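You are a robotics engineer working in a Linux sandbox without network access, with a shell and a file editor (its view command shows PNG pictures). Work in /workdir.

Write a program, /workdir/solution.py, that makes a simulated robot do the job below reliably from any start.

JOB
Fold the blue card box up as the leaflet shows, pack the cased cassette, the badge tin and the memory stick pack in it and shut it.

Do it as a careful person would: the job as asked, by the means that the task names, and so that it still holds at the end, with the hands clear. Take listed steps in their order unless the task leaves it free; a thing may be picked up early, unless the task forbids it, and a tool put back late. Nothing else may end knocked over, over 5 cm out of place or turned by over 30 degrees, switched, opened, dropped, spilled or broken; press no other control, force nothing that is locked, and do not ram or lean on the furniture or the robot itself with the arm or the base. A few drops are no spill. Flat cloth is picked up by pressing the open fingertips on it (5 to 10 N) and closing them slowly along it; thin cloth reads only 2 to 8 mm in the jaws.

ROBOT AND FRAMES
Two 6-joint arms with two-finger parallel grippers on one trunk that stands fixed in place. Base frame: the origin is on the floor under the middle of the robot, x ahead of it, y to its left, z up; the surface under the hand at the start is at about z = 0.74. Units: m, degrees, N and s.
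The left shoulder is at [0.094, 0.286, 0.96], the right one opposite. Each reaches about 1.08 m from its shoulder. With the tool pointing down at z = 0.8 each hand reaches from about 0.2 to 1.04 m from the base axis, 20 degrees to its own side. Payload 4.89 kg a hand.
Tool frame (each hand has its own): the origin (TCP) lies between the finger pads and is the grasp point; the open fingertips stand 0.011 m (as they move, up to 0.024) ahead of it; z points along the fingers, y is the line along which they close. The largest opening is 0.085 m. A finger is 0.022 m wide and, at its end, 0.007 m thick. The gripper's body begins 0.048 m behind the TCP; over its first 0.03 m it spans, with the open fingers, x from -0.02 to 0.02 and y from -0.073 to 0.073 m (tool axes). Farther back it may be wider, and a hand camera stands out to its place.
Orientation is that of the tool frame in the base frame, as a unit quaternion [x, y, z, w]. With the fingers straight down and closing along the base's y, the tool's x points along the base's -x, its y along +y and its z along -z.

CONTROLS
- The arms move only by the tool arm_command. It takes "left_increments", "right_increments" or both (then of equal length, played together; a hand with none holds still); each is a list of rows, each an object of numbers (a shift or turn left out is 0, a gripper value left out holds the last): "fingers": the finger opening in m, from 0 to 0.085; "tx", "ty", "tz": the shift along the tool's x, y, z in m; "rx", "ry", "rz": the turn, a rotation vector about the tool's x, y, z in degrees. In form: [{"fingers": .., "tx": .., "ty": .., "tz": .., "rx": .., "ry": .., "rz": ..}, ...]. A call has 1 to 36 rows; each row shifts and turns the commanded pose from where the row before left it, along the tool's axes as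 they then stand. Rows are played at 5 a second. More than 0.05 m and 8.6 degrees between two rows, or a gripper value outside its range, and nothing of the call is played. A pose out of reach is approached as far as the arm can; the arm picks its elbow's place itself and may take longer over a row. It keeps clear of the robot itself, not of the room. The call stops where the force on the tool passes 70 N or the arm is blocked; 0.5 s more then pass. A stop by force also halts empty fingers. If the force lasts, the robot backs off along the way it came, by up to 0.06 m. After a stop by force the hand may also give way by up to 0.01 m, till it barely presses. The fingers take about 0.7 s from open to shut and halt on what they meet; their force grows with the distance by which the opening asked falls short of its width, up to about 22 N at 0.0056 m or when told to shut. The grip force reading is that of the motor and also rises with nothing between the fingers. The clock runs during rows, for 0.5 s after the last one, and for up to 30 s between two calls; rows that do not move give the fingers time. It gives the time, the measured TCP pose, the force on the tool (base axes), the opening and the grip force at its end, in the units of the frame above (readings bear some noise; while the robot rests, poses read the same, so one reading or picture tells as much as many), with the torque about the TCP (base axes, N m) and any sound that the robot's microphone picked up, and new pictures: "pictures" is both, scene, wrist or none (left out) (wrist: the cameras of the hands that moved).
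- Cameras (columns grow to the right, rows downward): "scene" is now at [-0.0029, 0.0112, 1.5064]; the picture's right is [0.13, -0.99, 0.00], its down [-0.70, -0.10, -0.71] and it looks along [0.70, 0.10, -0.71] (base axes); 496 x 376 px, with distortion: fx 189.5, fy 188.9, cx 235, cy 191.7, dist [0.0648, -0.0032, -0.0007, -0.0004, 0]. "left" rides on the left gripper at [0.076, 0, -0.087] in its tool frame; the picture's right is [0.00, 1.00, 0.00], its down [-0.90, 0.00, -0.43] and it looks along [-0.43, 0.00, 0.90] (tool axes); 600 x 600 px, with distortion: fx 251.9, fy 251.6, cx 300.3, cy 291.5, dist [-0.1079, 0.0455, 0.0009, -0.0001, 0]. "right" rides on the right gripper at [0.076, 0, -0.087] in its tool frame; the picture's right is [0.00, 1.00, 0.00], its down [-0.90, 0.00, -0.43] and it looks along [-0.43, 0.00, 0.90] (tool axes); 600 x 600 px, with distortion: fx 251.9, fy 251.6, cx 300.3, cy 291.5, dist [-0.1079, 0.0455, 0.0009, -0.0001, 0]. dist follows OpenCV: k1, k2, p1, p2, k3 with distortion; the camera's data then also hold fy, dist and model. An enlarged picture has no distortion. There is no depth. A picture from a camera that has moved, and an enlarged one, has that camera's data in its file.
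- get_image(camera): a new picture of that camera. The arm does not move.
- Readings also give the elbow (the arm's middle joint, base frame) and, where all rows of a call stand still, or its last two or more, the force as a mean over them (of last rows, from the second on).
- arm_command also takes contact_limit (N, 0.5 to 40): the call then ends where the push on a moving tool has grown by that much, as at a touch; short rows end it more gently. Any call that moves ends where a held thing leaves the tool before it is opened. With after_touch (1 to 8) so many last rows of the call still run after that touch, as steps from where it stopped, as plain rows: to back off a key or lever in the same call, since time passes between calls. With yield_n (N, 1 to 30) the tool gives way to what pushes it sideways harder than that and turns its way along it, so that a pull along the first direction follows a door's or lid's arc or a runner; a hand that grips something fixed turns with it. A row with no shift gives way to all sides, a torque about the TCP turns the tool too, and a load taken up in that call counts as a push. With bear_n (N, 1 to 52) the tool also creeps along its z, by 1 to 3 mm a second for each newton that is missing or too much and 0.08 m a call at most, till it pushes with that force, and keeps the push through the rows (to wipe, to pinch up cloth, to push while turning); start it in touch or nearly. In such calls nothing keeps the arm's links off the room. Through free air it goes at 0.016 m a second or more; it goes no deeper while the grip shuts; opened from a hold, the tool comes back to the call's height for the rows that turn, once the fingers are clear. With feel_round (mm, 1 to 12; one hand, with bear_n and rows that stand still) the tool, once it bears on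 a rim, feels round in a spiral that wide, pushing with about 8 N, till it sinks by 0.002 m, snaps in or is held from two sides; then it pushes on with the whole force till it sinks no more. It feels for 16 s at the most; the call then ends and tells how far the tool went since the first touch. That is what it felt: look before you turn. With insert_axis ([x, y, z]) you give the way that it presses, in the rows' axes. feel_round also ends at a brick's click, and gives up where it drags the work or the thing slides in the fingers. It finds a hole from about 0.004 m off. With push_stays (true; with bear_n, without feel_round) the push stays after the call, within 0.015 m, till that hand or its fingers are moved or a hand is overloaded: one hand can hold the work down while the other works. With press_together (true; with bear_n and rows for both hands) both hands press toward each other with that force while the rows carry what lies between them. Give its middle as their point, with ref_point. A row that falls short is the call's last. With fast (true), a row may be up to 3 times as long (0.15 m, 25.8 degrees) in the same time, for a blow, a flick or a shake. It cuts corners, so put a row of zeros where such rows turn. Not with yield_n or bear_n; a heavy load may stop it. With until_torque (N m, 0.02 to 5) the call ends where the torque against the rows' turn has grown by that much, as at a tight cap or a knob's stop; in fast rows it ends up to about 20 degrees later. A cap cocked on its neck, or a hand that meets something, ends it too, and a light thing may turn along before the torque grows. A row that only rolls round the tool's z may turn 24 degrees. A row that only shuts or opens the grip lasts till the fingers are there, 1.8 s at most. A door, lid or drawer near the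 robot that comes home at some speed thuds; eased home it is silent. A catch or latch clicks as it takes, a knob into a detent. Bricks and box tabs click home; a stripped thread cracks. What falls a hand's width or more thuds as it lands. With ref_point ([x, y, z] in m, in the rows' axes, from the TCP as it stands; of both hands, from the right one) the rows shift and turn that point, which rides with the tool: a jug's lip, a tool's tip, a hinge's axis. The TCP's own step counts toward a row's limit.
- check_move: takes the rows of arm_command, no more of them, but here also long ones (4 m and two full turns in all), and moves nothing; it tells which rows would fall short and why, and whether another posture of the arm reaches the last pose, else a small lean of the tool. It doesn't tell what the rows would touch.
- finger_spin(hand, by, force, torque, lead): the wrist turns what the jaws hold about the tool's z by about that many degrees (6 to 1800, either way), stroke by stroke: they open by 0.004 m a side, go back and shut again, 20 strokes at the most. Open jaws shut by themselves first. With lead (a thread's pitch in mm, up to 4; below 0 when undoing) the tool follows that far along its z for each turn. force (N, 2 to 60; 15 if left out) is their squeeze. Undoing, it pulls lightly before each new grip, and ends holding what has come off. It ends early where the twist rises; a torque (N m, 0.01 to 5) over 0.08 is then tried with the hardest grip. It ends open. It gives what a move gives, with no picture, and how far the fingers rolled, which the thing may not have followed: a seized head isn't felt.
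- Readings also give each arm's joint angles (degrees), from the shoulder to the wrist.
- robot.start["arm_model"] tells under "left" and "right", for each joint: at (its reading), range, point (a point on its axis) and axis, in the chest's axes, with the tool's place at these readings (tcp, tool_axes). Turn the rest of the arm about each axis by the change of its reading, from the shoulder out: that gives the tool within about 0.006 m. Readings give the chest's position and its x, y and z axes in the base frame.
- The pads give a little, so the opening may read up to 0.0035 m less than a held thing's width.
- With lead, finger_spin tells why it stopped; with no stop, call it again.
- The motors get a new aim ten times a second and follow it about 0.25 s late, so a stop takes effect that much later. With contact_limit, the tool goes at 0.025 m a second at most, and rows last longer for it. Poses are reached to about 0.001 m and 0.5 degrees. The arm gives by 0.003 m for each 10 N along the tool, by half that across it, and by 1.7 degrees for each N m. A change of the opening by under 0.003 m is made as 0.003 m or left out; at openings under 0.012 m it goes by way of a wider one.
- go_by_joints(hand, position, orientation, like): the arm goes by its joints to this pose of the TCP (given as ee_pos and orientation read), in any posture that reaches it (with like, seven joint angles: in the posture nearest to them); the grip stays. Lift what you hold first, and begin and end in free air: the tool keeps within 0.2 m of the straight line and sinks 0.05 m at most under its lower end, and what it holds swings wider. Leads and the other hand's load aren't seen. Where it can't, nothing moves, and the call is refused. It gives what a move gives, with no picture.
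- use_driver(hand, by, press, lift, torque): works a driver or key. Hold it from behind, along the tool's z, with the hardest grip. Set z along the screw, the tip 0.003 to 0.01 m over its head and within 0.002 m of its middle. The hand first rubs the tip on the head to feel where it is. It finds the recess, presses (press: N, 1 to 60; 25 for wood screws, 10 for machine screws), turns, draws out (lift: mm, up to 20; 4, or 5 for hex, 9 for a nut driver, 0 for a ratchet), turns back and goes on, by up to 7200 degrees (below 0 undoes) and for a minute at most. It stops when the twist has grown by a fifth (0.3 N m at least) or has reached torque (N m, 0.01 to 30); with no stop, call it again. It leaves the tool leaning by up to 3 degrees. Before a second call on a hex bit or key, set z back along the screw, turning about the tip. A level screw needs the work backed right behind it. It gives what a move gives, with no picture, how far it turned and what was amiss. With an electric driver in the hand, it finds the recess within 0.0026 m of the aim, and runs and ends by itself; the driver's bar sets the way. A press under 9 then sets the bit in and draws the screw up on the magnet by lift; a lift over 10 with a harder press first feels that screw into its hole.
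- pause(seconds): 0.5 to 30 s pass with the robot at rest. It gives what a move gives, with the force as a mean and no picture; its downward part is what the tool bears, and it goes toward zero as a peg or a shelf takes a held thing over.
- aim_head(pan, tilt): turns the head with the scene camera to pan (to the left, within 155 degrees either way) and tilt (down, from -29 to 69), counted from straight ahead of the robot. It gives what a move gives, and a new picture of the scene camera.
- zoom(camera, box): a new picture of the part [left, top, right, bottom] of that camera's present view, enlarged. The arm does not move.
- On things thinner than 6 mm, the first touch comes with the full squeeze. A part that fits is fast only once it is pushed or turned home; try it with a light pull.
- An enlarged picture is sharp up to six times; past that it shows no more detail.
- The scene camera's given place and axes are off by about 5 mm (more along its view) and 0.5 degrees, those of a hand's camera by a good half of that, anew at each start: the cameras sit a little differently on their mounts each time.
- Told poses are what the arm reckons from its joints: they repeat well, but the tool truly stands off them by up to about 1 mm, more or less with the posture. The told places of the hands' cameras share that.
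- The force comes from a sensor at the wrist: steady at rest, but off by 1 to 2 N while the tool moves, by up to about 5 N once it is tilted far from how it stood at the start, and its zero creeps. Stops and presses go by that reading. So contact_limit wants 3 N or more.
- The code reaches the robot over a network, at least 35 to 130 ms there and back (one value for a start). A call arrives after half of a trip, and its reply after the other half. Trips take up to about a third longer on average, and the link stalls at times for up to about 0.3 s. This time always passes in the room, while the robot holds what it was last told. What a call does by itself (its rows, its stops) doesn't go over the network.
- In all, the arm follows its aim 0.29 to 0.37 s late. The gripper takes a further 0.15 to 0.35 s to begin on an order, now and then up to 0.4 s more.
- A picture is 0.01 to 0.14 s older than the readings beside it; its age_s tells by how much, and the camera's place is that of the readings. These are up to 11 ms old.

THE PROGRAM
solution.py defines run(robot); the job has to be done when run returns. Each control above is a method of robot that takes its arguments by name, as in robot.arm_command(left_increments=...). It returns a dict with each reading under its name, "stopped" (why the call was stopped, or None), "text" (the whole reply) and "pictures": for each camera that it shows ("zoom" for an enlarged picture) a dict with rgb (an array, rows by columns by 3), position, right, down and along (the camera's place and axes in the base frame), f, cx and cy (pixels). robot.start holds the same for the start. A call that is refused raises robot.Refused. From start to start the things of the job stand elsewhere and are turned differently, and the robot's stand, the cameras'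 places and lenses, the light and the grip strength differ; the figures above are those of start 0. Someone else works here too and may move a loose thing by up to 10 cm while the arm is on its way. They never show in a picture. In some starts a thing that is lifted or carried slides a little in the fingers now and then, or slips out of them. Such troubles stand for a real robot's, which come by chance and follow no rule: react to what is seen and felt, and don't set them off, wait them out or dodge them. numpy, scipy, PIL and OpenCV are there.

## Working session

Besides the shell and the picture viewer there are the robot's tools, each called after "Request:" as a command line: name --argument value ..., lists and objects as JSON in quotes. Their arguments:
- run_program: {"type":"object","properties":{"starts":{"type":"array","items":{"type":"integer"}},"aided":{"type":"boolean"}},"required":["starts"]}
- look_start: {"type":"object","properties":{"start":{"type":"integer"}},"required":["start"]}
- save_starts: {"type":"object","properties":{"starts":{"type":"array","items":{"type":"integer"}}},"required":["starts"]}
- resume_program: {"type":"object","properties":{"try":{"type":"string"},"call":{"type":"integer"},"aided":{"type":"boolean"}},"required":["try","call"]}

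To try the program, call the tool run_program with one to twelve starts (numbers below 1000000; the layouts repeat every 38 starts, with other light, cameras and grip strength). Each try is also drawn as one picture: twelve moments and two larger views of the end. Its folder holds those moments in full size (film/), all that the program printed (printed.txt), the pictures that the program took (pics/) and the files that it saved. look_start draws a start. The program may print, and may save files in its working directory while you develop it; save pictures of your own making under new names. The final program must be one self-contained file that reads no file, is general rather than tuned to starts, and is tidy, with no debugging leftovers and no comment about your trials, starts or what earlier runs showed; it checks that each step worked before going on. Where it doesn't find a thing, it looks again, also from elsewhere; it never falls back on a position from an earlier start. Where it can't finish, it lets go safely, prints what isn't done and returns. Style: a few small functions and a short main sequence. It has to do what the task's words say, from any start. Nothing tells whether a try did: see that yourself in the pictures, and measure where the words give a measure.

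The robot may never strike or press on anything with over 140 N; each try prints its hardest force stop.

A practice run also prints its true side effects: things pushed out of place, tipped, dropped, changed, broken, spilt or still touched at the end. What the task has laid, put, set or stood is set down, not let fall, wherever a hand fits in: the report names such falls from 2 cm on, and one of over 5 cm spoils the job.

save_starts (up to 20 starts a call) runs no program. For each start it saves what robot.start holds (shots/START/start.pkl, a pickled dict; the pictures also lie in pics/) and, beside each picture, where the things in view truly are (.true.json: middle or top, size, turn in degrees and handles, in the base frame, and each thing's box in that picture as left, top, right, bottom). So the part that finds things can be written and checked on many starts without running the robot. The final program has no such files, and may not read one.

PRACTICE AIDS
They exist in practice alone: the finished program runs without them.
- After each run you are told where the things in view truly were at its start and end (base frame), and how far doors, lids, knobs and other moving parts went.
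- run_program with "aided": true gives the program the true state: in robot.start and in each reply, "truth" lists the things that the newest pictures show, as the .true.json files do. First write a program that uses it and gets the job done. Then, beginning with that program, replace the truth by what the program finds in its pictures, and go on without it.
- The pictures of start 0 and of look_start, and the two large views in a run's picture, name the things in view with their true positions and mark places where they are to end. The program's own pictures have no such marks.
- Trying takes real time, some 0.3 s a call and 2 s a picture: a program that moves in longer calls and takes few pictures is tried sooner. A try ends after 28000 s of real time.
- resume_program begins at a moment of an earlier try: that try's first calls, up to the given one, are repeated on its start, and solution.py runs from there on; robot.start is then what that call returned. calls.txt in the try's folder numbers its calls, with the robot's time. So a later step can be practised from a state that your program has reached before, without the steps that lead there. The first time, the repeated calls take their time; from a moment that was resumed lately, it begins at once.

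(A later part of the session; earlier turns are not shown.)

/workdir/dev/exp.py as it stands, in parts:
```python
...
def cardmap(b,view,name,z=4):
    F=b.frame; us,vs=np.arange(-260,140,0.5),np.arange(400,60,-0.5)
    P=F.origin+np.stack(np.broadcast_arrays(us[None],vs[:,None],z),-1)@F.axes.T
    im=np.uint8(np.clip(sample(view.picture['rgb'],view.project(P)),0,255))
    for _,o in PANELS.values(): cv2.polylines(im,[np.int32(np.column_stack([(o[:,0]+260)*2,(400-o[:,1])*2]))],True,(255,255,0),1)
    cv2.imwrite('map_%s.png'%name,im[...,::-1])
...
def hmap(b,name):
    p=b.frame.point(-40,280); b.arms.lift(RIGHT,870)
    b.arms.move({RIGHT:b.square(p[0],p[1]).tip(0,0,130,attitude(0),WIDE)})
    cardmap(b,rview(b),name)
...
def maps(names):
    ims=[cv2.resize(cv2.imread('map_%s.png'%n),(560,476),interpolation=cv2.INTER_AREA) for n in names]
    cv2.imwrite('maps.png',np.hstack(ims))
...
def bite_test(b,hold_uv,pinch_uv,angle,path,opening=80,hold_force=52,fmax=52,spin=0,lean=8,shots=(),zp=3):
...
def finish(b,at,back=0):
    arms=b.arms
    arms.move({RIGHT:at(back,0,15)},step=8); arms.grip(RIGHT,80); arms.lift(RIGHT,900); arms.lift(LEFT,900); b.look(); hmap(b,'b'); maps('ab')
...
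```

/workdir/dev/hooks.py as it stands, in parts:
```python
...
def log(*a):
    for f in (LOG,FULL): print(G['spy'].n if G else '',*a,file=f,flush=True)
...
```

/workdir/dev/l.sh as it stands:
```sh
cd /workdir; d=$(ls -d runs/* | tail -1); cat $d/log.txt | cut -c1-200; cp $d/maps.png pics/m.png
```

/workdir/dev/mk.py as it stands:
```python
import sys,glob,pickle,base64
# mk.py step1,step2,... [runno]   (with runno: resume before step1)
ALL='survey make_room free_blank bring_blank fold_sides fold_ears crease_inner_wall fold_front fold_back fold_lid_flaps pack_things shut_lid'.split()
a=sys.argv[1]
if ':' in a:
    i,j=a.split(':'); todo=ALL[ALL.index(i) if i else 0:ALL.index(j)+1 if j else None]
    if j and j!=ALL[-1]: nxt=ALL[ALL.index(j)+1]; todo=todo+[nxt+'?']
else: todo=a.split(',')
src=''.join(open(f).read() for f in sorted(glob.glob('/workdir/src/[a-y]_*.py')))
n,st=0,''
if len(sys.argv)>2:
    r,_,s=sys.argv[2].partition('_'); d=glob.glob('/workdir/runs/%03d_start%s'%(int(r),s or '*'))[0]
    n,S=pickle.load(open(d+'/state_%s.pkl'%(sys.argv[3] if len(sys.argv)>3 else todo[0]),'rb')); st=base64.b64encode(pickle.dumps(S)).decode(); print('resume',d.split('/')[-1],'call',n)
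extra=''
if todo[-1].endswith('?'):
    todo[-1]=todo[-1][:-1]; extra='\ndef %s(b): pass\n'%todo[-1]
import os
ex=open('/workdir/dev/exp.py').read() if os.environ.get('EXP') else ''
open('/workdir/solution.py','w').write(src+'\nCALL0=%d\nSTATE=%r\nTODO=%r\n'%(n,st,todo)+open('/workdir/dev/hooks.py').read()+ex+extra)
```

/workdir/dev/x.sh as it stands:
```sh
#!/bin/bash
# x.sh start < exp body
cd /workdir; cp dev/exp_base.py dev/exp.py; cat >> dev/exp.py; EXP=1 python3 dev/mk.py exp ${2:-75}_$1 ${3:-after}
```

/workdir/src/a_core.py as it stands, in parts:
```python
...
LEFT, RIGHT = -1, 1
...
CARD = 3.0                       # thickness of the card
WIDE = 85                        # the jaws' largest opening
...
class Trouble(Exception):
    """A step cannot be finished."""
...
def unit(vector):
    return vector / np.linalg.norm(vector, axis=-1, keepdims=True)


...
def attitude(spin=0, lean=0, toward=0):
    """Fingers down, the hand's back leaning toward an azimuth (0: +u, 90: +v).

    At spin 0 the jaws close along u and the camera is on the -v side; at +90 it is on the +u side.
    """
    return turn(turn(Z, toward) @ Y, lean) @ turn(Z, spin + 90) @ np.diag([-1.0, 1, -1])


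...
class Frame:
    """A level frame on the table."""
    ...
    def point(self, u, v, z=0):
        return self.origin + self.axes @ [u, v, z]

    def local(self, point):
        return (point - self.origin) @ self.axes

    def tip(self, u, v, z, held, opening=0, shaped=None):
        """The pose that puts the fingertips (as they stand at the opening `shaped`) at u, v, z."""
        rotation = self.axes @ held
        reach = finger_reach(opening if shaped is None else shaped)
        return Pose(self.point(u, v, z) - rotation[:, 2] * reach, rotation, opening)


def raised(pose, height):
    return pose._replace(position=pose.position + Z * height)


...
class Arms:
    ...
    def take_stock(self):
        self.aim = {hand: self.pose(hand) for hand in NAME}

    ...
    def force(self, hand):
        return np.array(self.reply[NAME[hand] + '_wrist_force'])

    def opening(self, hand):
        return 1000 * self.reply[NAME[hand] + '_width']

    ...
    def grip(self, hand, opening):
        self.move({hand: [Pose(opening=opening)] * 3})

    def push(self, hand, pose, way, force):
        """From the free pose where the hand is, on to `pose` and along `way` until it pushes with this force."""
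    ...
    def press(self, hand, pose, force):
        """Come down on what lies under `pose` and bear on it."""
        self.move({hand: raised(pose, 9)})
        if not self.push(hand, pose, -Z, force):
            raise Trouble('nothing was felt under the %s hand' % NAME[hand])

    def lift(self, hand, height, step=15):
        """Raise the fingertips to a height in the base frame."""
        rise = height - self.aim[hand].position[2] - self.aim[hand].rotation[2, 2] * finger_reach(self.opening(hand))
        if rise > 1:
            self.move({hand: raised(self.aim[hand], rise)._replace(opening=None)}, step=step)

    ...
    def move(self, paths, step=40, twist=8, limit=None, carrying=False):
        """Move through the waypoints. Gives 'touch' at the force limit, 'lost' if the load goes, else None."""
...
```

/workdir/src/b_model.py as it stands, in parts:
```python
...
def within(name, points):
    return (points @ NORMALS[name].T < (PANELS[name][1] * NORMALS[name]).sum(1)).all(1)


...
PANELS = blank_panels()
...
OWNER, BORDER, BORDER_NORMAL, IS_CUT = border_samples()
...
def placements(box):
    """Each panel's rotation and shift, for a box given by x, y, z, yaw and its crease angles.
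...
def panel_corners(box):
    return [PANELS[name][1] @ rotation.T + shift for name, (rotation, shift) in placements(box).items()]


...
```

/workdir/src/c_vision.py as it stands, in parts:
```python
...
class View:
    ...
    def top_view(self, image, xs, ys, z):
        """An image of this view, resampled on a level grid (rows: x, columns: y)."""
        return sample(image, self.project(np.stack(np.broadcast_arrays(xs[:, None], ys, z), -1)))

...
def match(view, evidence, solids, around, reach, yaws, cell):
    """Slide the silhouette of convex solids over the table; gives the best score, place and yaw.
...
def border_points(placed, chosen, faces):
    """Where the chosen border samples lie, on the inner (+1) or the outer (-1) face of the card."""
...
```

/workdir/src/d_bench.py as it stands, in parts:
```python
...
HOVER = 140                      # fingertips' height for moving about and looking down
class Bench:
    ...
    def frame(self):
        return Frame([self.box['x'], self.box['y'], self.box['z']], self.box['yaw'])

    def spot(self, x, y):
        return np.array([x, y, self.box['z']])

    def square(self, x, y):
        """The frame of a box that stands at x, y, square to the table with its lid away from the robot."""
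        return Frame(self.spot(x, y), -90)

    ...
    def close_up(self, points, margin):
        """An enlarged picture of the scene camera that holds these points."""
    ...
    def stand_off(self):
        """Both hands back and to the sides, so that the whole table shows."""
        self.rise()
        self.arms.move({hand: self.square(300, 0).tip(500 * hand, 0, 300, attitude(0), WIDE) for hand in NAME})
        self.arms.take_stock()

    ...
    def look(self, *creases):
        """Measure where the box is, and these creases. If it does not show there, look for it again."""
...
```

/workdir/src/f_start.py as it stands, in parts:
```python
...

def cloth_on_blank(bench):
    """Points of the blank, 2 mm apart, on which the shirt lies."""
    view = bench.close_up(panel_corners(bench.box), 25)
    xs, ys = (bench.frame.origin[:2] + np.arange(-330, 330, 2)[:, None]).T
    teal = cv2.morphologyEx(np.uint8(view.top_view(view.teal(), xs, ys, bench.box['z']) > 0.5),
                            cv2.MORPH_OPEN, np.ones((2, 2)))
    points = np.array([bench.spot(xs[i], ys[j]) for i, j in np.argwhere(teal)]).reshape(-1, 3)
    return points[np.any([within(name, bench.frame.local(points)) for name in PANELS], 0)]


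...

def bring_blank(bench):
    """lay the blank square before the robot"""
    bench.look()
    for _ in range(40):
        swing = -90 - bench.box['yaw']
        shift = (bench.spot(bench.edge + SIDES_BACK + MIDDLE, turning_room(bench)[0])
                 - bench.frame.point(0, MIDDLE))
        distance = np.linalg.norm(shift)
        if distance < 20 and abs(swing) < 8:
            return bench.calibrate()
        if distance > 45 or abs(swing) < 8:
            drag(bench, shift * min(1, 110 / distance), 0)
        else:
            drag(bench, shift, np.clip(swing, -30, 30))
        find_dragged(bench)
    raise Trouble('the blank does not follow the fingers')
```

View /workdir/pics/m.png

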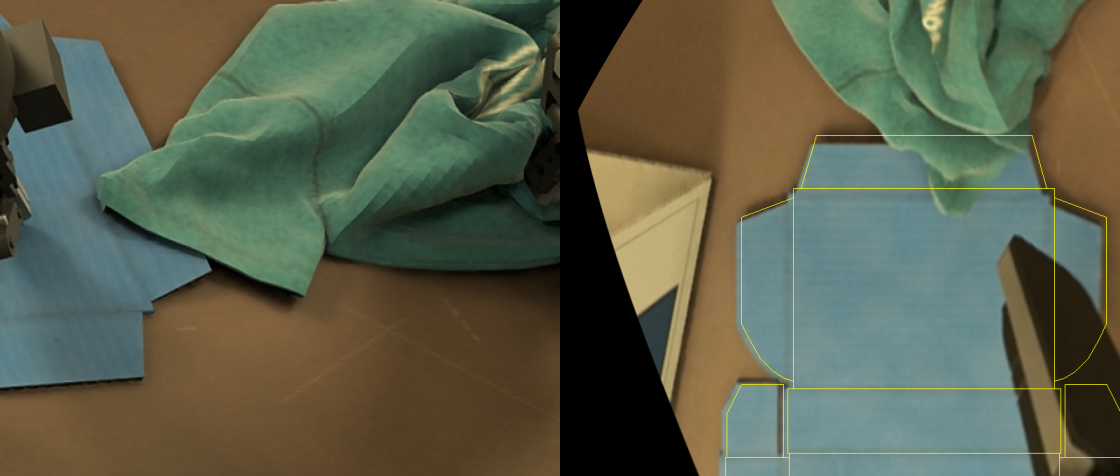

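```bash
cd /workdir; dev/x.sh 48 <<'E'
def exp(b):
    arms=b.arms; arms.take_stock(); arms.grip(RIGHT,80); arms.lift(RIGHT,900); arms.lift(LEFT,800)
    arms.move({RIGHT:b.square(680,-560).tip(0,0,160,attitude(90))}); hmap(b,'c')
    at,z,hold=bite_test(b,(35,205),(35,345),90,[(u,0,7) for u in range(10,150,7)],spin=0,opening=70,zp=2)
    finish(b,at,60); maps('cab')
E
```

```text
resume 075_start48 call 98
```

Request:
resume_program --try "080_start48" --call 132

```text
start 48: the program ran to its end; ended at 279 s after 12 calls; force stops 0; side effects: merch tee was pushed out of place; set box lid is still touched; picture: runs/081_start48/film.png
truly, at the start (base frame, m): blue card box middle [0.644, -0.154, 0.742], turned -171.0 degrees; cased cassette middle [0.753, 0.02, 0.775], turned -26.0 degrees; blue card box inside top [0.644, -0.156, 0.743], turned -171.0 degrees; badge tin middle [0.546, 0.116, 0.749], turned -11.0 degrees; memory stick pack middle [0.674, 0.127, 0.748], turned -12.0 degrees; cover nut middle [0.654, 0.34, 0.855], turned -90.0 degrees; blue card box right lid wing middle [0.566, -0.365, 0.743], turned to -0.0 degrees (shut 90.0, open 0.0); blue card box lid middle [0.673, -0.345, 0.743], turned to 0.8 degrees (shut 90.0, open 0.0); tape echo mix knob middle [0.6, 0.256, 0.778], turned to 135.0 degrees (shut 0.0, open 270.0); head cover middle [0.654, 0.34, 0.827], turned -90.0 degrees; blue card box back wall middle [0.659, -0.252, 0.742], turned to 0.3 degrees (shut 90.0, open 0.0); blue card box right back ear middle [0.541, -0.27, 0.742], turned to 0.0 degrees (shut 90.0, open 0.0); tape echo repeat knob middle [0.6, 0.298, 0.778], turned to 135.0 degrees (shut 0.0, open 270.0); blue card box lid flap middle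 [0.687, -0.434, 0.745], turned to -0.0 degrees (shut 90.0, open 0.0); tape echo time knob middle [0.6, 0.34, 0.778], turned to 135.0 degrees (shut 0.0, open 270.0); blue card box left lid wing middle [0.781, -0.331, 0.743], turned to -0.0 degrees (shut 90.0, open 0.0)
truly, at the end (base frame, m): blue card box middle [0.647, -0.169, 0.742], turned -170.0 degrees; cased cassette middle [0.489, 0.437, 0.775], turned 0.0 degrees; blue card box inside top [0.647, -0.17, 0.743], turned -170.0 degrees; badge tin middle [0.49, 0.345, 0.749], turned -11.0 degrees; memory stick pack middle [0.49, 0.255, 0.748], turned 0.0 degrees; blue card box lid middle [0.681, -0.359, 0.741], turned to 0.3 degrees (shut 90.0, open 0.0); blue card box right lid wing middle [0.574, -0.381, 0.742], turned to 1.5 degrees (shut 90.0, open 0.0); blue card box back wall middle [0.665, -0.266, 0.741], turned to -0.2 degrees (shut 90.0, open 0.0); blue card box right back ear middle [0.547, -0.287, 0.742], turned to 0.1 degrees (shut 90.0, open 0.0); blue card box lid flap middle [0.697, -0.447, 0.743], turned to 4.3 degrees (shut 90.0, open 0.0); blue card box left lid wing middle [0.789, -0.342, 0.742], turned to 0.4 degrees (shut 90.0, open 0.0); teal t-shirt middle [0.699, -0.639, 0.759], its own corners (two of the hem, then the upper outer ends) [[0.641, -0.721, 0.754], [0.663, -0.663, 0.741], [0.714, -0.651, 0.741], [0.681, -0.428, 0.75]], the middle of its top edge [0.727, -0.553, 0.742], 29% lying open; blue card box left back ear middle [0.781, -0.245, 0.742], turned to 0.2 degrees (shut 90.0, open 0.0); blue card box right side middle [0.53, -0.19, 0.742], turned to 0.0 degrees (shut 90.0, open 0.0); blue card box left side middle [0.764, -0.147, 0.742], turned to 0.1 degrees (shut 90.0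, open 0.0); blue card box front wall middle [0.629, -0.071, 0.742], turned to 0.2 degrees (shut 90.0, open 0.0)
truly, parts that move: blue card box right lid wing turns from 90 (shut) to 0 (open) degrees: -0 at the start, -0 to 1.5 on the way, 1.5 at the end; blue card box lid turns from 90 (shut) to 0 (open) degrees: 0.8 at the start, 0.1 to 1.1 on the way, 0.3 at the end; tape echo mix knob turns from 0 (shut) to 270 (open) degrees: 135 at the start, 135 to 135 on the way, 135 at the end; blue card box back wall turns from 90 (shut) to 0 (open) degrees: 0.3 at the start, -0.2 to 0.5 on the way, -0.2 at the end; blue card box right back ear turns from 90 (shut) to 0 (open) degrees: 0 at the start, 0 to 0.1 on the way, 0.1 at the end; tape echo repeat knob turns from 0 (shut) to 270 (open) degrees: 135 at the start, 135 to 135 on the way, 135 at the end; blue card box lid flap turns from 90 (shut) to 0 (open) degrees: -0 at the start, -0 to 7 on the way, 4.3 at the end; tape echo time knob turns from 0 (shut) to 270 (open) degrees: 135 at the start, 135 to 135 on the way, 135 at the end
FAILED in exp Refused('row 1 steps farther than a row can; nothing moved')
```

```bash
/workdir/dev/l.sh
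```

```text
98 == exp t=0
102   NOTE right hand out of reach, approached as far as the arm can: row 6 (row 6: joint 6 at its end (1 is at the shoulder); short by 0.008 m and 8.0 degrees)
103   NOTE right hand out of reach, approached as far as the arm can: row 1 (row 1: joint 6 at its end (1 is at the shoulder); short by 0.011 m and 8.0 degrees)
108   NOTE right hand out of reach, approached as far as the arm can: row 1 (row 1: joint 6 at its end (1 is at the shoulder); short by 0.007 m and 8.0 degrees)
109   NOTE right hand out of reach, approached as far as the arm can: row 1 (row 1: joint 6 at its end (1 is at the shoulder); short by 0.005 m and 3.0 degrees)
109 FAILED 92, in move
    self.note(self.robot.arm_command(pictures='none', **options, **{
              ~~~~~~~~~~~~~~~~~~~~~~^^^^^^^^^^^^^^^^^^^^^^^^^^^^^^^^
        NAME[hand] + '_increments': self.increments(hand, poses) for hand, poses in now.items()}))
        ^^^^^^^^^^^^^^^^^^^^^^^^^^^^^^^^^^^^^^^^^^^^^^^^^^^^^^^^^^^^^^^^^^^^^^^^^^^^^^^^^^^^^^^^^
  File "solution.py", line 1440, in call
    r=getattr(s.r,k)(**kw); s.n+=1; s.t=r.get('time_s',s.t)
           ~~~~~~~~~~~~^^
Refused: row 1 steps farther than a row can; nothing moved
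cp: cannot stat 'runs/081_start48/maps.png': No such file or directory
```

View /workdir/pics/m.png

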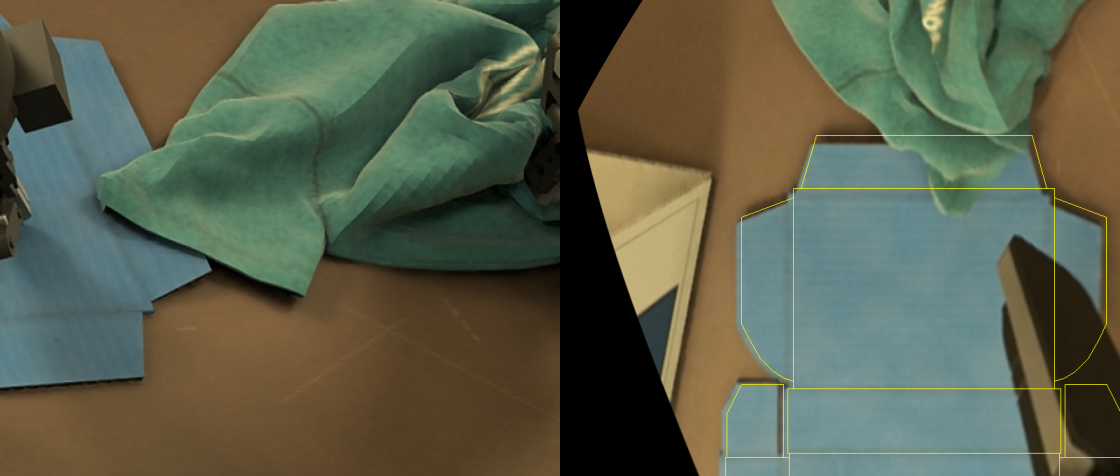

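```bash
cd /workdir; sed -i 's/safe(arms.move,{RIGHT:at(\*p)},step=3); log(fs(b,z))\n        if k in shots: side(b,.s%d.%k,line.origin)/&/' dev/exp_base.py; dev/x.sh 48 <<'E'
def exp(b):
    arms=b.arms
    at,z,hold=bite_test(b,(35,205),(48,352),90,[(110,0,12)],spin=0,hold_force=22)
    arms.grip(RIGHT,80); arms.lift(RIGHT,900); arms.lift(LEFT,800); hmap(b,'c'); log('second')
    at,z,hold=bite_test(b,(35,205),(35,345),90,[(u,0,7) for u in range(10,150,7)],spin=0,opening=70,zp=2)
    finish(b,at,60); maps('cab')
E
```

```text
resume 075_start48 call 98
```

Request:
resume_program --try "075_start48" --call 98

```text
start 48: the program ran to its end; ended at 321 s after 67 calls; force stops 0; side effects: merch tee was pushed out of place; picture: runs/082_start48/film.png
truly, at the start (base frame, m): blue card box middle [0.644, -0.154, 0.742], turned -171.0 degrees; cased cassette middle [0.753, 0.02, 0.775], turned -26.0 degrees; blue card box inside top [0.644, -0.156, 0.743], turned -171.0 degrees; badge tin middle [0.546, 0.116, 0.749], turned -11.0 degrees; memory stick pack middle [0.674, 0.127, 0.748], turned -12.0 degrees; cover nut middle [0.654, 0.34, 0.855], turned -90.0 degrees; blue card box right lid wing middle [0.566, -0.365, 0.743], turned to -0.0 degrees (shut 90.0, open 0.0); blue card box lid middle [0.673, -0.345, 0.743], turned to 0.8 degrees (shut 90.0, open 0.0); tape echo mix knob middle [0.6, 0.256, 0.778], turned to 135.0 degrees (shut 0.0, open 270.0); head cover middle [0.654, 0.34, 0.827], turned -90.0 degrees; blue card box back wall middle [0.659, -0.252, 0.742], turned to 0.3 degrees (shut 90.0, open 0.0); blue card box right back ear middle [0.541, -0.27, 0.742], turned to 0.0 degrees (shut 90.0, open 0.0); tape echo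 repeat knob middle [0.6, 0.298, 0.778], turned to 135.0 degrees (shut 0.0, open 270.0); blue card box lid flap middle [0.687, -0.434, 0.745], turned to -0.0 degrees (shut 90.0, open 0.0); tape echo time knob middle [0.6, 0.34, 0.778], turned to 135.0 degrees (shut 0.0, open 270.0); blue card box left lid wing middle [0.781, -0.331, 0.743], turned to -0.0 degrees (shut 90.0, open 0.0)
truly, at the end (base frame, m): blue card box middle [0.644, -0.167, 0.742], turned -170.0 degrees; cased cassette middle [0.489, 0.437, 0.775], turned 0.0 degrees; blue card box inside top [0.645, -0.169, 0.743], turned -170.0 degrees; badge tin middle [0.49, 0.345, 0.749], turned -11.0 degrees; memory stick pack middle [0.49, 0.255, 0.748], turned 0.0 degrees; blue card box lid flap middle [0.695, -0.446, 0.742], turned to 1.3 degrees (shut 90.0, open 0.0); blue card box lid middle [0.679, -0.358, 0.741], turned to 0.0 degrees (shut 90.0, open 0.0); blue card box left lid wing middle [0.787, -0.341, 0.742], turned to 0.6 degrees (shut 90.0, open 0.0); cover nut middle [0.654, 0.34, 0.855], turned -90.0 degrees; head cover middle [0.654, 0.34, 0.827], turned -90.0 degrees; blue card box right lid wing middle [0.572, -0.38, 0.742], turned to 1.3 degrees (shut 90.0, open 0.0); blue card box back wall middle [0.662, -0.265, 0.742], turned to -0.0 degrees (shut 90.0, open 0.0); blue card box left back ear middle [0.779, -0.243, 0.742], turned to 0.0 degrees (shut 90.0, open 0.0); tape echo time knob middle [0.6, 0.34, 0.778], turned to 135.0 degrees (shut 0.0, open 270.0); tape echo middle [0.689, 0.34, 0.8], turned -90.0 degrees; blue card box inner wall middle [0.618, -0.019, 0.742], turned to 0.0 degrees (shut 90.0, open 0.0)
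truly, parts that move: blue card box right lid wing turns from 90 (shut) to 0 (open) degrees: -0 at the start, -0 to 1.3 on the way, 1.3 at the end; blue card box lid turns from 90 (shut) to 0 (open) degrees: 0.8 at the start, 0 to 0.9 on the way, 0 at the end; tape echo mix knob turns from 0 (shut) to 270 (open) degrees: 135 at the start, 135 to 135 on the way, 135 at the end; blue card box back wall turns from 90 (shut) to 0 (open) degrees: 0.3 at the start, -0.2 to 0.3 on the way, -0 at the end; blue card box right back ear turns from 90 (shut) to 0 (open) degrees: 0 at the start, 0 to 0.2 on the way, 0.2 at the end; tape echo repeat knob turns from 0 (shut) to 270 (open) degrees: 135 at the start, 135 to 135 on the way, 135 at the end; blue card box lid flap turns from 90 (shut) to 0 (open) degrees: -0 at the start, -0 to 5.7 on the way, 1.3 at the end; tape echo time knob turns from 0 (shut) to 270 (open) degrees: 135 at the start, 135 to 135 on the way, 135 at the end
```

```bash
/workdir/dev/l.sh
```

```text
98 == exp t=0
106 down R[47,356,14] F[-0,3,8] w82.4 LF[5,-1,21]
107 pinched R[46,354,12] F[1,1,18] w9.6 LF[4,1,20]
111 held R[47,353,14] F[-1,1,7] w9.1 LF[5,1,22]
113 R[46,458,16] F[-0,-7,4] w8.8 LF[5,2,23]
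119 second
129 down R[34,346,8] F[0,-1,3] w70.4 LF[5,0,25]
130 pinched R[33,345,5] F[0,-1,0] w4.5 LF[5,0,25]
136 held R[34,344,13] F[0,-0,-1] w4.5 LF[9,-7,55]
137 R[34,353,10] F[1,-5,-1] w4.5 LF[8,-6,55]
138 R[35,358,10] F[-0,-9,-0] w4.8 LF[9,-5,55]
139 R[34,364,10] F[-0,-10,-0] w5.1 LF[7,-2,54]
140 R[34,369,9] F[-0,-16,-1] w5.6 LF[7,0,54]
141 R[35,375,9] F[-1,-18,-1] w5.6 LF[6,4,53]
142 R[34,381,8] F[-0,-21,-1] w4.8 LF[6,4,54]
143 R[33,386,9] F[-0,-26,-1] w5.1 LF[5,9,54]
144 R[34,392,7] F[-1,-30,0] w4.8 LF[4,12,53]
145 R[34,399,7] F[0,-29,0] w4.5 LF[3,16,52]
146 R[33,412,9] F[0,-13,0] w2.4 LF[4,15,53]
147 R[34,417,9] F[0,-19,-0] w2.9 LF[3,15,53]
148 R[33,422,8] F[-0,-24,-0] w2.9 LF[4,16,53]
149 R[34,428,8] F[-0,-28,1] w2.9 LF[3,17,53]
150 R[34,432,8] F[-1,-33,1] w3.2 LF[3,17,53]
151 R[34,438,8] F[-0,-37,1] w5.1 LF[3,19,52]
152 R[34,444,8] F[0,-39,2] w5.1 LF[2,24,52]
153 R[34,466,9] F[-0,-0,0] w2.4 LF[3,22,52]
154 R[35,473,10] F[0,-1,-0] w2.4 LF[3,21,53]
155 R[34,480,10] F[0,-1,-0] w2.4 LF[3,21,53]
156 R[34,487,9] F[1,-1,0] w2.4 LF[3,20,53]
163 look 0.76 645.0,-167.2,-169.7
165 done t=321
```

View /workdir/pics/m.png

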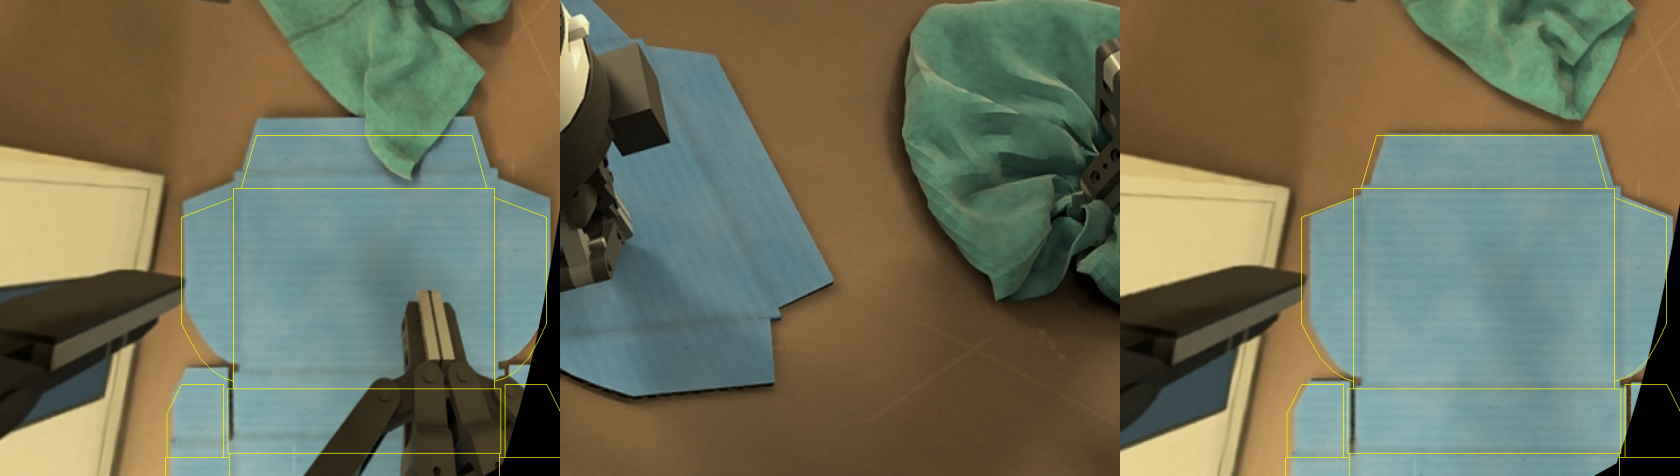

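```bash
cd /workdir; python3 - <<'E'
s=open('src/f_start.py').read()
a=s.index('def cloth_on_blank'); b=s.index('def bring_blank')
new='''def find_shirt(bench):
    """Points of the table, 3 mm apart, where the shirt shows, and which of them lie over the blank."""
    view = bench.close_up(panel_corners(bench.box) + [bench.frame.point(0, 500)], 25)
    xs, ys = (bench.frame.origin[:2] + np.arange(-600, 600, 3)[:, None]).T
    teal = cv2.morphologyEx(np.uint8(view.top_view(view.teal(), xs, ys, bench.box['z']) > 0.5),
                            cv2.MORPH_OPEN, np.ones((2, 2)))
    points = np.array([bench.spot(xs[i], ys[j]) for i, j in np.argwhere(teal)]).reshape(-1, 3)
    return points, np.any([within(name, bench.frame.local(points)) for name in PANELS], 0)


def tug(bench, covered, way):
    """Hold the blank down, pinch the cloth beside it and draw that away. True if the cloth came loose."""
    arms = bench.arms
    line = Frame(covered.mean(0), np.degrees(np.arctan2(way[1], way[0])))
    border = line.local(border_points(placements(bench.box), slice(None), 0 * IS_CUT))
    bite = border[np.abs(border[:, 1]) < 18, 0].max() + 43
    hold = bench.square(*line.point(line.local(covered)[:, 0].min() - 45, 0)[:2]).tip(
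        0, 0, CARD + 5, attitude(-90, 35, 200))

    def jaws(travel, z, opening=None, aside=0):
        return line.tip(bite + travel, aside, z, attitude(0, 8, 0), opening, 0)

    arms.move({LEFT: raised(hold, 90), RIGHT: jaws(0, 160, 70)})
    arms.press(LEFT, hold, 20)
    arms.move({RIGHT: jaws(0, 80)})
    zero = arms.force(RIGHT)
    arms.move({RIGHT: jaws(0, -4)}, step=5, limit=18)
    arms.move({RIGHT: [jaws(0, 2 - opening / 11, opening) for opening in range(60, -1, -10)]})
    arms.grip(RIGHT, 0)
    arms.move({RIGHT: jaws(0, 10)}, step=5)
    arms.push(LEFT, arms.aim[LEFT], -Z, 34)
    travel, pulls = 0, []
    for _ in range(40):
        arms.move({RIGHT: jaws(travel, 8 + travel / 5)}, step=3)
        pulls.append((zero - arms.force(RIGHT)) @ way)
        print('pull', travel, round(pulls[-1]), arms.opening(RIGHT), arms.force(LEFT).round())
        if arms.opening(RIGHT) < 0.7 or pulls[-1] > 52 or travel > 190 or max(pulls[-3:]) < 6 and (max(pulls) > 14 or travel > 100):
            break
        travel += np.clip((56 - pulls[-1]) / 3, 3, 10)
    arms.move({RIGHT: jaws(travel - (40 if max(pulls) > 14 else 0), 8 + travel / 5)}, step=6)
    arms.grip(RIGHT, WIDE)
    arms.lift(RIGHT, bench.box['z'] + HOVER)
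    arms.move({LEFT: raised(hold, 8)}, step=3)
    return max(pulls) > 14 and pulls[-1] < 6


def free_blank(bench):
    """draw the shirt off the blank"""
    for _ in range(5):
        bench.look()
        bench.stand_off()
        shirt, over = find_shirt(bench)
        if over.sum() < 8:
            return
        tug(bench, shirt[over], unit(shirt.mean(0) - shirt[over].mean(0)))
    raise Trouble('the shirt does not come off the blank')


'''
open('src/f_start.py','w').write(s[:a]+new+s[b:])
E
cp dev/exp_base.py dev/exp.py; cat >> dev/exp.py <<'E'
print=lambda *a,**k: log(*a) if 'file' not in k else __import__('builtins').print(*a,**k)
_fs=find_shirt; MAPS=[]
def find_shirt(b):
    r=_fs(b); G['shirtview']=G['view']; n='f%d'%len(MAPS); MAPS.append(n); cv2.imwrite('map_%s.png'%n,G['view'].picture['rgb'][...,::-1])
    cardmap(b,G['view'],n); maps(MAPS[-6:])
    log('teal',len(r[0]),r[0].mean(0)[:2],'over',r[1].sum(),b.frame.local(r[0][r[1]]).mean(0)[:2] if r[1].any() else '')
    b.arms.move({RIGHT:b.square(690,-520).tip(0,0,260,attitude(90),WIDE)}); T=b.robot.get_image(camera='right')['truth']; t=[t for t in T if 'shirt' in t['name']]
    if t:
        t=t[0]; P=np.array([t['centre']]+t['own_corners']+[t['neck']])*1000
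        if 'P0' not in G: G['P0']=P
        log('shirt moved',(P-G['P0'])[0,:2],np.linalg.norm(P-G['P0'],axis=1)[1:])
    return r
def after(b): pass
E
cp dev/exp.py dev/exp_free.py
EXP=1 python3 dev/mk.py survey,make_room,free_blank,after
```

```text
(no output)
```

Request:
run_program --starts '[41,47,51]' --aided true

```text
start 41: the program ran to its end; ended at 309 s after 144 calls; force stops 0; side effects: merch tee was pushed out of place; picture: runs/083_start41/film.png
truly, at the start (base frame, m): blue card box middle [0.732, -0.173, 0.742], turned 161.0 degrees; cased cassette middle [0.784, 0.055, 0.775], turned 34.0 degrees; blue card box inside top [0.732, -0.175, 0.743], turned 161.0 degrees; badge tin middle [0.651, 0.184, 0.749], turned -104.0 degrees; memory stick pack middle [0.663, 0.079, 0.748], turned -23.0 degrees; blue card box back wall middle [0.699, -0.267, 0.742], turned to 0.4 degrees (shut 90.0, open 0.0); blue card box lid middle [0.668, -0.356, 0.743], turned to 0.4 degrees (shut 90.0, open 0.0); blue card box left back ear middle [0.811, -0.306, 0.742], turned to -0.0 degrees (shut 90.0, open 0.0); tape echo mix knob middle [0.7, 0.256, 0.778], turned to 135.0 degrees (shut 0.0, open 270.0); blue card box left lid wing middle [0.77, -0.395, 0.743], turned to 0.0 degrees (shut 90.0, open 0.0); tape echo repeat knob middle [0.7, 0.298, 0.778], turned to 135.0 degrees (shut 0.0, open 270.0); blue card box left side middle [0.845, -0.213, 0.742], turned to -0.0 degrees (shut 90.0, open 0.0); blue card box right back ear middle [0.587, -0.227, 0.742], turned to 0.0 degrees (shut 90.0, open 0.0); blue card box lid flap middle [0.638, -0.44, 0.744], turned to -0.0 degrees (shut 90.0, open 0.0); blue card box right lid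 wing middle [0.564, -0.322, 0.743], turned to -0.0 degrees (shut 90.0, open 0.0); tape echo time knob middle [0.7, 0.34, 0.778], turned to 135.0 degrees (shut 0.0, open 270.0)
truly, at the end (base frame, m): blue card box middle [0.735, -0.173, 0.742], turned 160.0 degrees; cased cassette middle [0.589, 0.38, 0.775], turned 0.0 degrees; blue card box inside top [0.734, -0.174, 0.743], turned 160.0 degrees; badge tin middle [0.651, 0.184, 0.749], turned -104.0 degrees; memory stick pack middle [0.589, 0.251, 0.748], turned 0.0 degrees; teal t-shirt middle [0.774, -0.608, 0.761], its own corners (two of the hem, then the upper outer ends) [[0.712, -0.605, 0.746], [0.754, -0.57, 0.741], [0.777, -0.628, 0.741], [0.77, -0.44, 0.753]], the middle of its top edge [0.825, -0.569, 0.742], 23% lying open; blue card box lid flap middle [0.638, -0.439, 0.744], turned to 1.2 degrees (shut 90.0, open 0.0); blue card box left lid wing middle [0.77, -0.395, 0.743], turned to 1.6 degrees (shut 90.0, open 0.0); blue card box lid middle [0.668, -0.354, 0.742], turned to 0.6 degrees (shut 90.0, open 0.0); blue card box right lid wing middle [0.565, -0.32, 0.743], turned to 1.0 degrees (shut 90.0, open 0.0); blue card box left back ear middle [0.813, -0.306, 0.742], turned to 0.7 degrees (shut 90.0, open 0.0); blue card box back wall middle [0.701, -0.266, 0.742], turned to 0.1 degrees (shut 90.0, open 0.0); blue card box right back ear middle [0.589, -0.225, 0.742], turned to 0.3 degrees (shut 90.0, open 0.0); blue card box left side middle [0.847, -0.214, 0.742], turned to 0.1 degrees (shut 90.0, open 0.0)
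truly, parts that move: blue card box back wall turns from 90 (shut) to 0 (open) degrees: 0.4 at the start, -0.3 to 0.4 on the way, 0.1 at the end; blue card box lid turns from 90 (shut) to 0 (open) degrees: 0.4 at the start, 0.1 to 1.1 on the way, 0.6 at the end; blue card box left back ear turns from 90 (shut) to 0 (open) degrees: -0 at the start, -0 to 0.8 on the way, 0.7 at the end; tape echo mix knob turns from 0 (shut) to 270 (open) degrees: 135 at the start, 135 to 135 on the way, 135 at the end; blue card box left lid wing turns from 90 (shut) to 0 (open) degrees: 0 at the start, 0 to 5.3 on the way, 1.6 at the end; tape echo repeat knob turns from 0 (shut) to 270 (open) degrees: 135 at the start, 135 to 135 on the way, 135 at the end; blue card box left side turns from 90 (shut) to 0 (open) degrees: -0 at the start, -0 to 0.1 on the way, 0.1 at the end; blue card box right back ear turns from 90 (shut) to 0 (open) degrees: 0 at the start, 0 to 0.6 on the way, 0.3 at the end

start 47: the program ran to its end; ended at 318 s after 144 calls; force stops 0; side effects: set box lid is still touched; merch tee is still touched; picture: runs/083_start47/film.png
truly, at the start (base frame, m): blue card box middle [0.646, -0.172, 0.742], turned 162.0 degrees; cased cassette middle [0.687, 0.114, 0.775], turned -18.0 degrees; blue card box inside top [0.645, -0.174, 0.744], turned 162.0 degrees; badge tin middle [0.476, 0.132, 0.749], turned -93.0 degrees; memory stick pack middle [0.803, 0.103, 0.748], turned 52.0 degrees; cover nut middle [0.654, 0.39, 0.855], turned -90.0 degrees; head cover middle [0.654, 0.39, 0.827], turned -90.0 degrees; tape echo mix knob middle [0.6, 0.306, 0.778], turned to 135.0 degrees (shut 0.0, open 270.0); tape echo repeat knob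 middle [0.6, 0.348, 0.778], turned to 135.0 degrees (shut 0.0, open 270.0); tape echo middle [0.689, 0.39, 0.8], turned -90.0 degrees; tape echo time knob middle [0.6, 0.39, 0.778], turned to 135.0 degrees (shut 0.0, open 270.0); blue card box left lid wing middle [0.687, -0.393, 0.743], turned to -0.0 degrees (shut 90.0, open 0.0); teal t-shirt middle [0.674, -0.508, 0.767], its own corners (two of the hem, then the upper outer ends) [[0.62, -0.531, 0.746], [0.646, -0.484, 0.742], [0.684, -0.541, 0.741], [0.672, -0.361, 0.748]], the middle of its top edge [0.715, -0.47, 0.742], 20% lying open; blue card box lid middle [0.585, -0.356, 0.743], turned to -0.0 degrees (shut 90.0, open 0.0); blue card box left back ear middle [0.727, -0.303, 0.743], turned to -0.0 degrees (shut 90.0, open 0.0); blue card box back wall middle [0.614, -0.266, 0.743], turned to 0.1 degrees (shut 90.0, open 0.0)
truly, at the end (base frame, m): blue card box middle [0.646, -0.173, 0.742], turned 165.0 degrees; cased cassette middle [0.491, 0.381, 0.775], turned 0.0 degrees; blue card box inside top [0.646, -0.175, 0.743], turned 165.0 degrees; badge tin middle [0.489, 0.292, 0.749], turned -94.0 degrees; memory stick pack middle [0.49, 0.201, 0.748], turned -1.0 degrees; teal t-shirt middle [0.685, -0.536, 0.757], its own corners (two of the hem, then the upper outer ends) [[0.607, -0.552, 0.746], [0.649, -0.513, 0.742], [0.69, -0.557, 0.741], [0.691, -0.369, 0.746]], the middle of its top edge [0.736, -0.481, 0.745], 24% lying open; blue card box left back ear middle [0.737, -0.299, 0.742], turned to 1.3 degrees (shut 90.0, open 0.0); blue card box left lid wing middle [0.703, -0.39, 0.746], turned to 0.9 degrees (shut 90.0, open 0.0); blue card box back wall middle [0.622, -0.269, 0.741], turned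 to -0.0 degrees (shut 90.0, open 0.0); blue card box lid middle [0.598, -0.36, 0.745], turned to 3.1 degrees (shut 90.0, open 0.0); blue card box left side middle [0.762, -0.203, 0.742], turned to 0.1 degrees (shut 90.0, open 0.0); blue card box lid flap middle [0.576, -0.447, 0.75], turned to -0.2 degrees (shut 90.0, open 0.0); blue card box right back ear middle [0.507, -0.239, 0.742], turned to 0.9 degrees (shut 90.0, open 0.0); blue card box right lid wing middle [0.492, -0.336, 0.746], turned to 0.3 degrees (shut 90.0, open 0.0); blue card box left front ear middle [0.787, -0.105, 0.742], turned to 0.4 degrees (shut 90.0, open 0.0); blue card box right side middle [0.531, -0.143, 0.742], turned to 0.4 degrees (shut 90.0, open 0.0)
truly, parts that move: tape echo mix knob turns from 0 (shut) to 270 (open) degrees: 135 at the start, 135 to 135 on the way, 135 at the end; tape echo repeat knob turns from 0 (shut) to 270 (open) degrees: 135 at the start, 135 to 135 on the way, 135 at the end; tape echo time knob turns from 0 (shut) to 270 (open) degrees: 135 at the start, 135 to 135 on the way, 135 at the end; blue card box left lid wing turns from 90 (shut) to 0 (open) degrees: -0 at the start, -0.8 to 1.4 on the way, 0.9 at the end; blue card box lid turns from 90 (shut) to 0 (open) degrees: -0 at the start, -0 to 3.1 on the way, 3.1 at the end; blue card box left back ear turns from 90 (shut) to 0 (open) degrees: -0 at the start, -0 to 1.4 on the way, 1.3 at the end; blue card box back wall turns from 90 (shut) to 0 (open) degrees: 0.1 at the start, -0.2 to 0.8 on the way, -0 at the end; blue card box right lid wing turns from 90 (shut) to 0 (open) degrees: -0 at the start, -0 to 0.3 on the way, 0.3 at the end

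start 51: the program ran to its end; ended at 409 s after 206 calls; force stops 0; side effects: merch tee was pushed out of place; picture: runs/083_start51/film.png
truly, at the start (base frame, m): blue card box middle [0.71, -0.218, 0.742], turned 168.0 degrees; cased cassette middle [0.746, 0.009, 0.775], turned 5.0 degrees; blue card box inside top [0.71, -0.22, 0.743], turned 168.0 degrees; badge tin middle [0.646, 0.147, 0.749], turned -53.0 degrees; memory stick pack middle [0.881, 0.025, 0.748], turned -119.0 degrees; blue card box back wall middle [0.69, -0.315, 0.742], turned to 0.4 degrees (shut 90.0, open 0.0); blue card box right back ear middle [0.574, -0.291, 0.742], turned to -0.0 degrees (shut 90.0, open 0.0); cover nut middle [0.704, 0.34, 0.855], turned -90.0 degrees; blue card box lid middle [0.671, -0.408, 0.743], turned to 0.3 degrees (shut 90.0, open 0.0); blue card box right side middle [0.593, -0.194, 0.742], turned to -0.0 degrees (shut 90.0, open 0.0); blue card box right lid wing middle [0.563, -0.388, 0.743], turned to -0.0 degrees (shut 90.0, open 0.0); tape echo mix knob middle [0.65, 0.256, 0.778], turned to 135.0 degrees (shut 0.0, open 270.0); head cover middle [0.704, 0.34, 0.827], turned -90.0 degrees; tape echo repeat knob middle [0.65, 0.298, 0.778], turned to 135.0 degrees (shut 0.0, open 270.0); blue card box left back ear middle [0.806, -0.339, 0.742], turned to -0.0 degrees (shut 90.0, open 0.0); tape echo time knob middle [0.65, 0.34, 0.778], turned to 135.0 degrees (shut 0.0, open 270.0)
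truly, at the end (base frame, m): blue card box middle [0.689, -0.25, 0.742], turned 177.0 degrees; cased cassette middle [0.541, 0.379, 0.775], turned 0.0 degrees; blue card box inside top [0.689, -0.252, 0.743], turned 177.0 degrees; badge tin middle [0.541, 0.29, 0.749], turned -53.0 degrees; memory stick pack middle [0.54, 0.2, 0.748], turned 180.0 degrees; blue card box lid middle [0.678, -0.443, 0.747], turned to 2.2 degrees (shut 90.0, open 0.0); blue card box back wall middle [0.684, -0.349, 0.743], turned to 0.9 degrees (shut 90.0, open 0.0); blue card box left lid wing middle [0.787, -0.452, 0.747], turned to 0.4 degrees (shut 90.0, open 0.0); blue card box lid flap middle [0.674, -0.532, 0.753], turned to 1.3 degrees (shut 90.0, open 0.0); blue card box left back ear middle [0.802, -0.355, 0.742], turned to 0.3 degrees (shut 90.0, open 0.0); blue card box right lid wing middle [0.569, -0.44, 0.747], turned to 0.7 degrees (shut 90.0, open 0.0); teal t-shirt middle [0.751, -0.648, 0.76], its own corners (two of the hem, then the upper outer ends) [[0.682, -0.675, 0.746], [0.72, -0.644, 0.742], [0.766, -0.635, 0.741], [0.713, -0.505, 0.76]], the middle of its top edge [0.786, -0.555, 0.742], 25% lying open; blue card box right back ear middle [0.565, -0.342, 0.742], turned to 0.2 degrees (shut 90.0, open 0.0); blue card box left side middle [0.808, -0.257, 0.742], turned to 0.0 degrees (shut 90.0, open 0.0); blue card box right side middle [0.57, -0.244, 0.742], turned to 0.1 degrees (shut 90.0, open 0.0); blue card box front wall middle [0.694, -0.151, 0.742], turned to 0.2 degrees (shut 90.0, open 0.0)
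truly, parts that move: blue card box back wall turns from 90 (shut) to 0 (open) degrees: 0.4 at the start, -0.3 to 0.9 on the way, 0.9 at the end; blue card box right back ear turns from 90 (shut) to 0 (open) degrees: -0 at the start, -0 to 0.2 on the way, 0.2 at the end; blue card box lid turns from 90 (shut) to 0 (open) degrees: 0.3 at the start, 0.3 to 3.5 on the way, 2.2 at the end; blue card box right side turns from 90 (shut) to 0 (open) degrees: -0 at the start, -0 to 0.1 on the way, 0.1 at the end; blue card box right lid wing turns from 90 (shut) to 0 (open) degrees: -0 at the start, -0 to 0.8 on the way, 0.7 at the end; tape echo mix knob turns from 0 (shut) to 270 (open) degrees: 135 at the start, 135 to 135 on the way, 135 at the end; tape echo repeat knob turns from 0 (shut) to 270 (open) degrees: 135 at the start, 135 to 135 on the way, 135 at the end; blue card box left back ear turns from 90 (shut) to 0 (open) degrees: -0 at the start, -0 to 0.3 on the way, 0.3 at the end
```

```bash
cd /workdir; cat > dev/fl.py <<'E'
import sys,glob,re,cv2,numpy as np
n=sys.argv[1] if len(sys.argv)>1 else sorted(glob.glob('/workdir/runs/*'))[-1].split('/')[-1][:3]
rows=[]
for d in sorted(glob.glob('/workdir/runs/%s_*'%n)):
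    print('#',d.split('/')[-1]); on=False; acc=[]
    for l in open(d+'/log.txt'):
        if '== free_blank' in l: on=True
        if not on: continue
        m=re.match(r'\d+ pull (\S+) (\S+) (\S+)',l)
        if m: acc.append('%.0f:%s'%(float(m[1]),m[2])); w=m[3]; last=l.strip().split('[')[-1]; continue
        if acc: print('  pulls',' '.join(acc),'w',w[:4],'L',last); acc=[]
        print(' ',l.rstrip()[:160])
    im=cv2.imread(d+'/maps.png')
    if im is not None:
        im=cv2.resize(im,None,fx=0.5,fy=0.5,interpolation=cv2.INTER_AREA); rows.append(im)
if rows:
    w=max(r.shape[1] for r in rows); cv2.imwrite('/workdir/pics/m.png',np.vstack([np.pad(r,((0,0),(0,w-r.shape[1]),(0,0))) for r in rows]))
E
python3 dev/fl.py
```

```text
# 083_start41
  101 == free_blank t=207
  103 look 0.73 731.2,-173.3,-199.2 T(732,-173,161,0)
  105 teal 4735 [ 799.  -571.3] over 103 [-115.2  237.6]
  107 shirt moved [0. 0.] [0. 0. 0. 0. 0.]
  pulls 0:2 10:4 20:3 30:2 40:2 50:2 60:1 70:2 80:2 90:1 100:2 110:2 w 4.0 L -1.  3. 54.]
  140 look 0.79 734.0,-173.0,-199.7 T(735,-173,160,0)
  142 teal 4848 [ 787.9 -615.2] over 7 [-126.7  241.9]
  144 shirt moved [ -1. -50.] [25.3 36.9 37.7 29.5 50. ]
  144 == after t=309
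  144 done t=309
# 083_start47
  90 == free_blank t=180
  92 look 0.72 645.1,-172.5,-198.4 T(646,-172,162,0)
  94 teal 4611 [ 694.3 -520.1] over 699 [-87.6 231.4]
  96 shirt moved [0. 0.] [0. 0. 0. 0. 0.]
  pulls 0:0 10:3 20:4 30:3 40:3 50:3 60:3 70:4 80:2 90:1 100:1 110:2 w 7.7 L -6. 10. 56.]
  131 look 0.59 658.1,-175.1,-193.7 T(658,-174,166,0)
  133 teal 5273 [ 701.  -547.5] over 539 [-95.3 226.5]
  135 shirt moved [ 13. -41.] [24.2 33.4 31.4 33.1 37.2]
  143 FAILED e
      self.note(self.robot.arm_command(pictures='none', **options, **{
                ~~~~~~~~~~~~~~~~~~~~~~^^^^^^^^^^^^^^^^^^^^^^^^^^^^^^^^
          NAME[hand] + '_increments': self.increments(hand, poses) for hand, poses in now.items()}))
          ^^^^^^^^^^^^^^^^^^^^^^^^^^^^^^^^^^^^^^^^^^^^^^^^^^^^^^^^^^^^^^^^^^^^^^^^^^^^^^^^^^^^^^^^^
    File "solution.py", line 1441, in call
      r=getattr(s.r,k)(**kw); s.n+=1; s.t=r.get('time_s',s.t)
             ~~~~~~~~~~~~^^
  Refused: the controller broke the call off; the robot may have moved
  
  143 FAILED in free_blank Refused('the controller broke the call off; the robot may have moved')
# 083_start51
  106 == free_blank t=221
  108 look 0.70 710.8,-218.5,-191.8 T(710,-218,168,0)
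  110 teal 4601 [ 744.8 -570.7] over 908 [-52.7 253.4]
  112 shirt moved [0. 0.] [0. 0. 0. 0. 0.]
  pulls 0:1 10:5 20:5 30:6 40:6 50:7 60:6 70:5 80:3 90:4 100:4 110:5 w 8.0 L -6.  6. 52.]
  147 look 0.64 711.4,-219.3,-191.3 T(711,-219,169,0)
  149 teal 4903 [ 740.2 -599.4] over 654 [-52.2 260.1]
  151 shirt moved [  7. -39.] [27.9 42.  26.8 21.4 12.6]
  pulls 0:1 10:1 20:2 30:2 40:2 50:3 60:6 70:5 80:9 90:4 100:7 110:11 120:15 130:20 140:24 150:29 159:31 167:35 174:38 180:35 187:38 194:38 w 4.8 L   8. -22.  49.]
  198 look 0.52 689.7,-249.1,-183.3 T(689,-250,177,0)
  200 teal 5165 [ 766.  -659.7] over 227 [-60.5 282.1]
  202 shirt moved [ 27. -90.] [ 94.8 112.8  53.6  94.2  41.3]
  203   NOTE left hand out of reach, approached as far as the arm can: row 26 (row 26: joint 3 at its end (1 is at the shoulder); short by 0.013 m and 1.0 degrees
  204   NOTE left hand out of reach, approached as far as the arm can: row 1 (row 1: joint 3 at its end (1 is at the shoulder); short by 0.031 m and 1.0 degrees)
  205   NOTE left hand out of reach, approached as far as the arm can: row 3 (row 3: joint 3 at its end (1 is at the shoulder); short by 0.004 m and 0.0 degrees)
  205 FAILED 92, in move
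      self.note(self.robot.arm_command(pictures='none', **options, **{
                ~~~~~~~~~~~~~~~~~~~~~~^^^^^^^^^^^^^^^^^^^^^^^^^^^^^^^^
          NAME[hand] + '_increments': self.increments(hand, poses) for hand, poses in now.items()}))
          ^^^^^^^^^^^^^^^^^^^^^^^^^^^^^^^^^^^^^^^^^^^^^^^^^^^^^^^^^^^^^^^^^^^^^^^^^^^^^^^^^^^^^^^^^
    File "solution.py", line 1441, in call
      r=getattr(s.r,k)(**kw); s.n+=1; s.t=r.get('time_s',s.t)
             ~~~~~~~~~~~~^^
  Refused: row 1 steps farther than a row can; nothing moved
  
  205 FAILED in free_blank Refused('row 1 steps farther than a row can; nothing moved')
```

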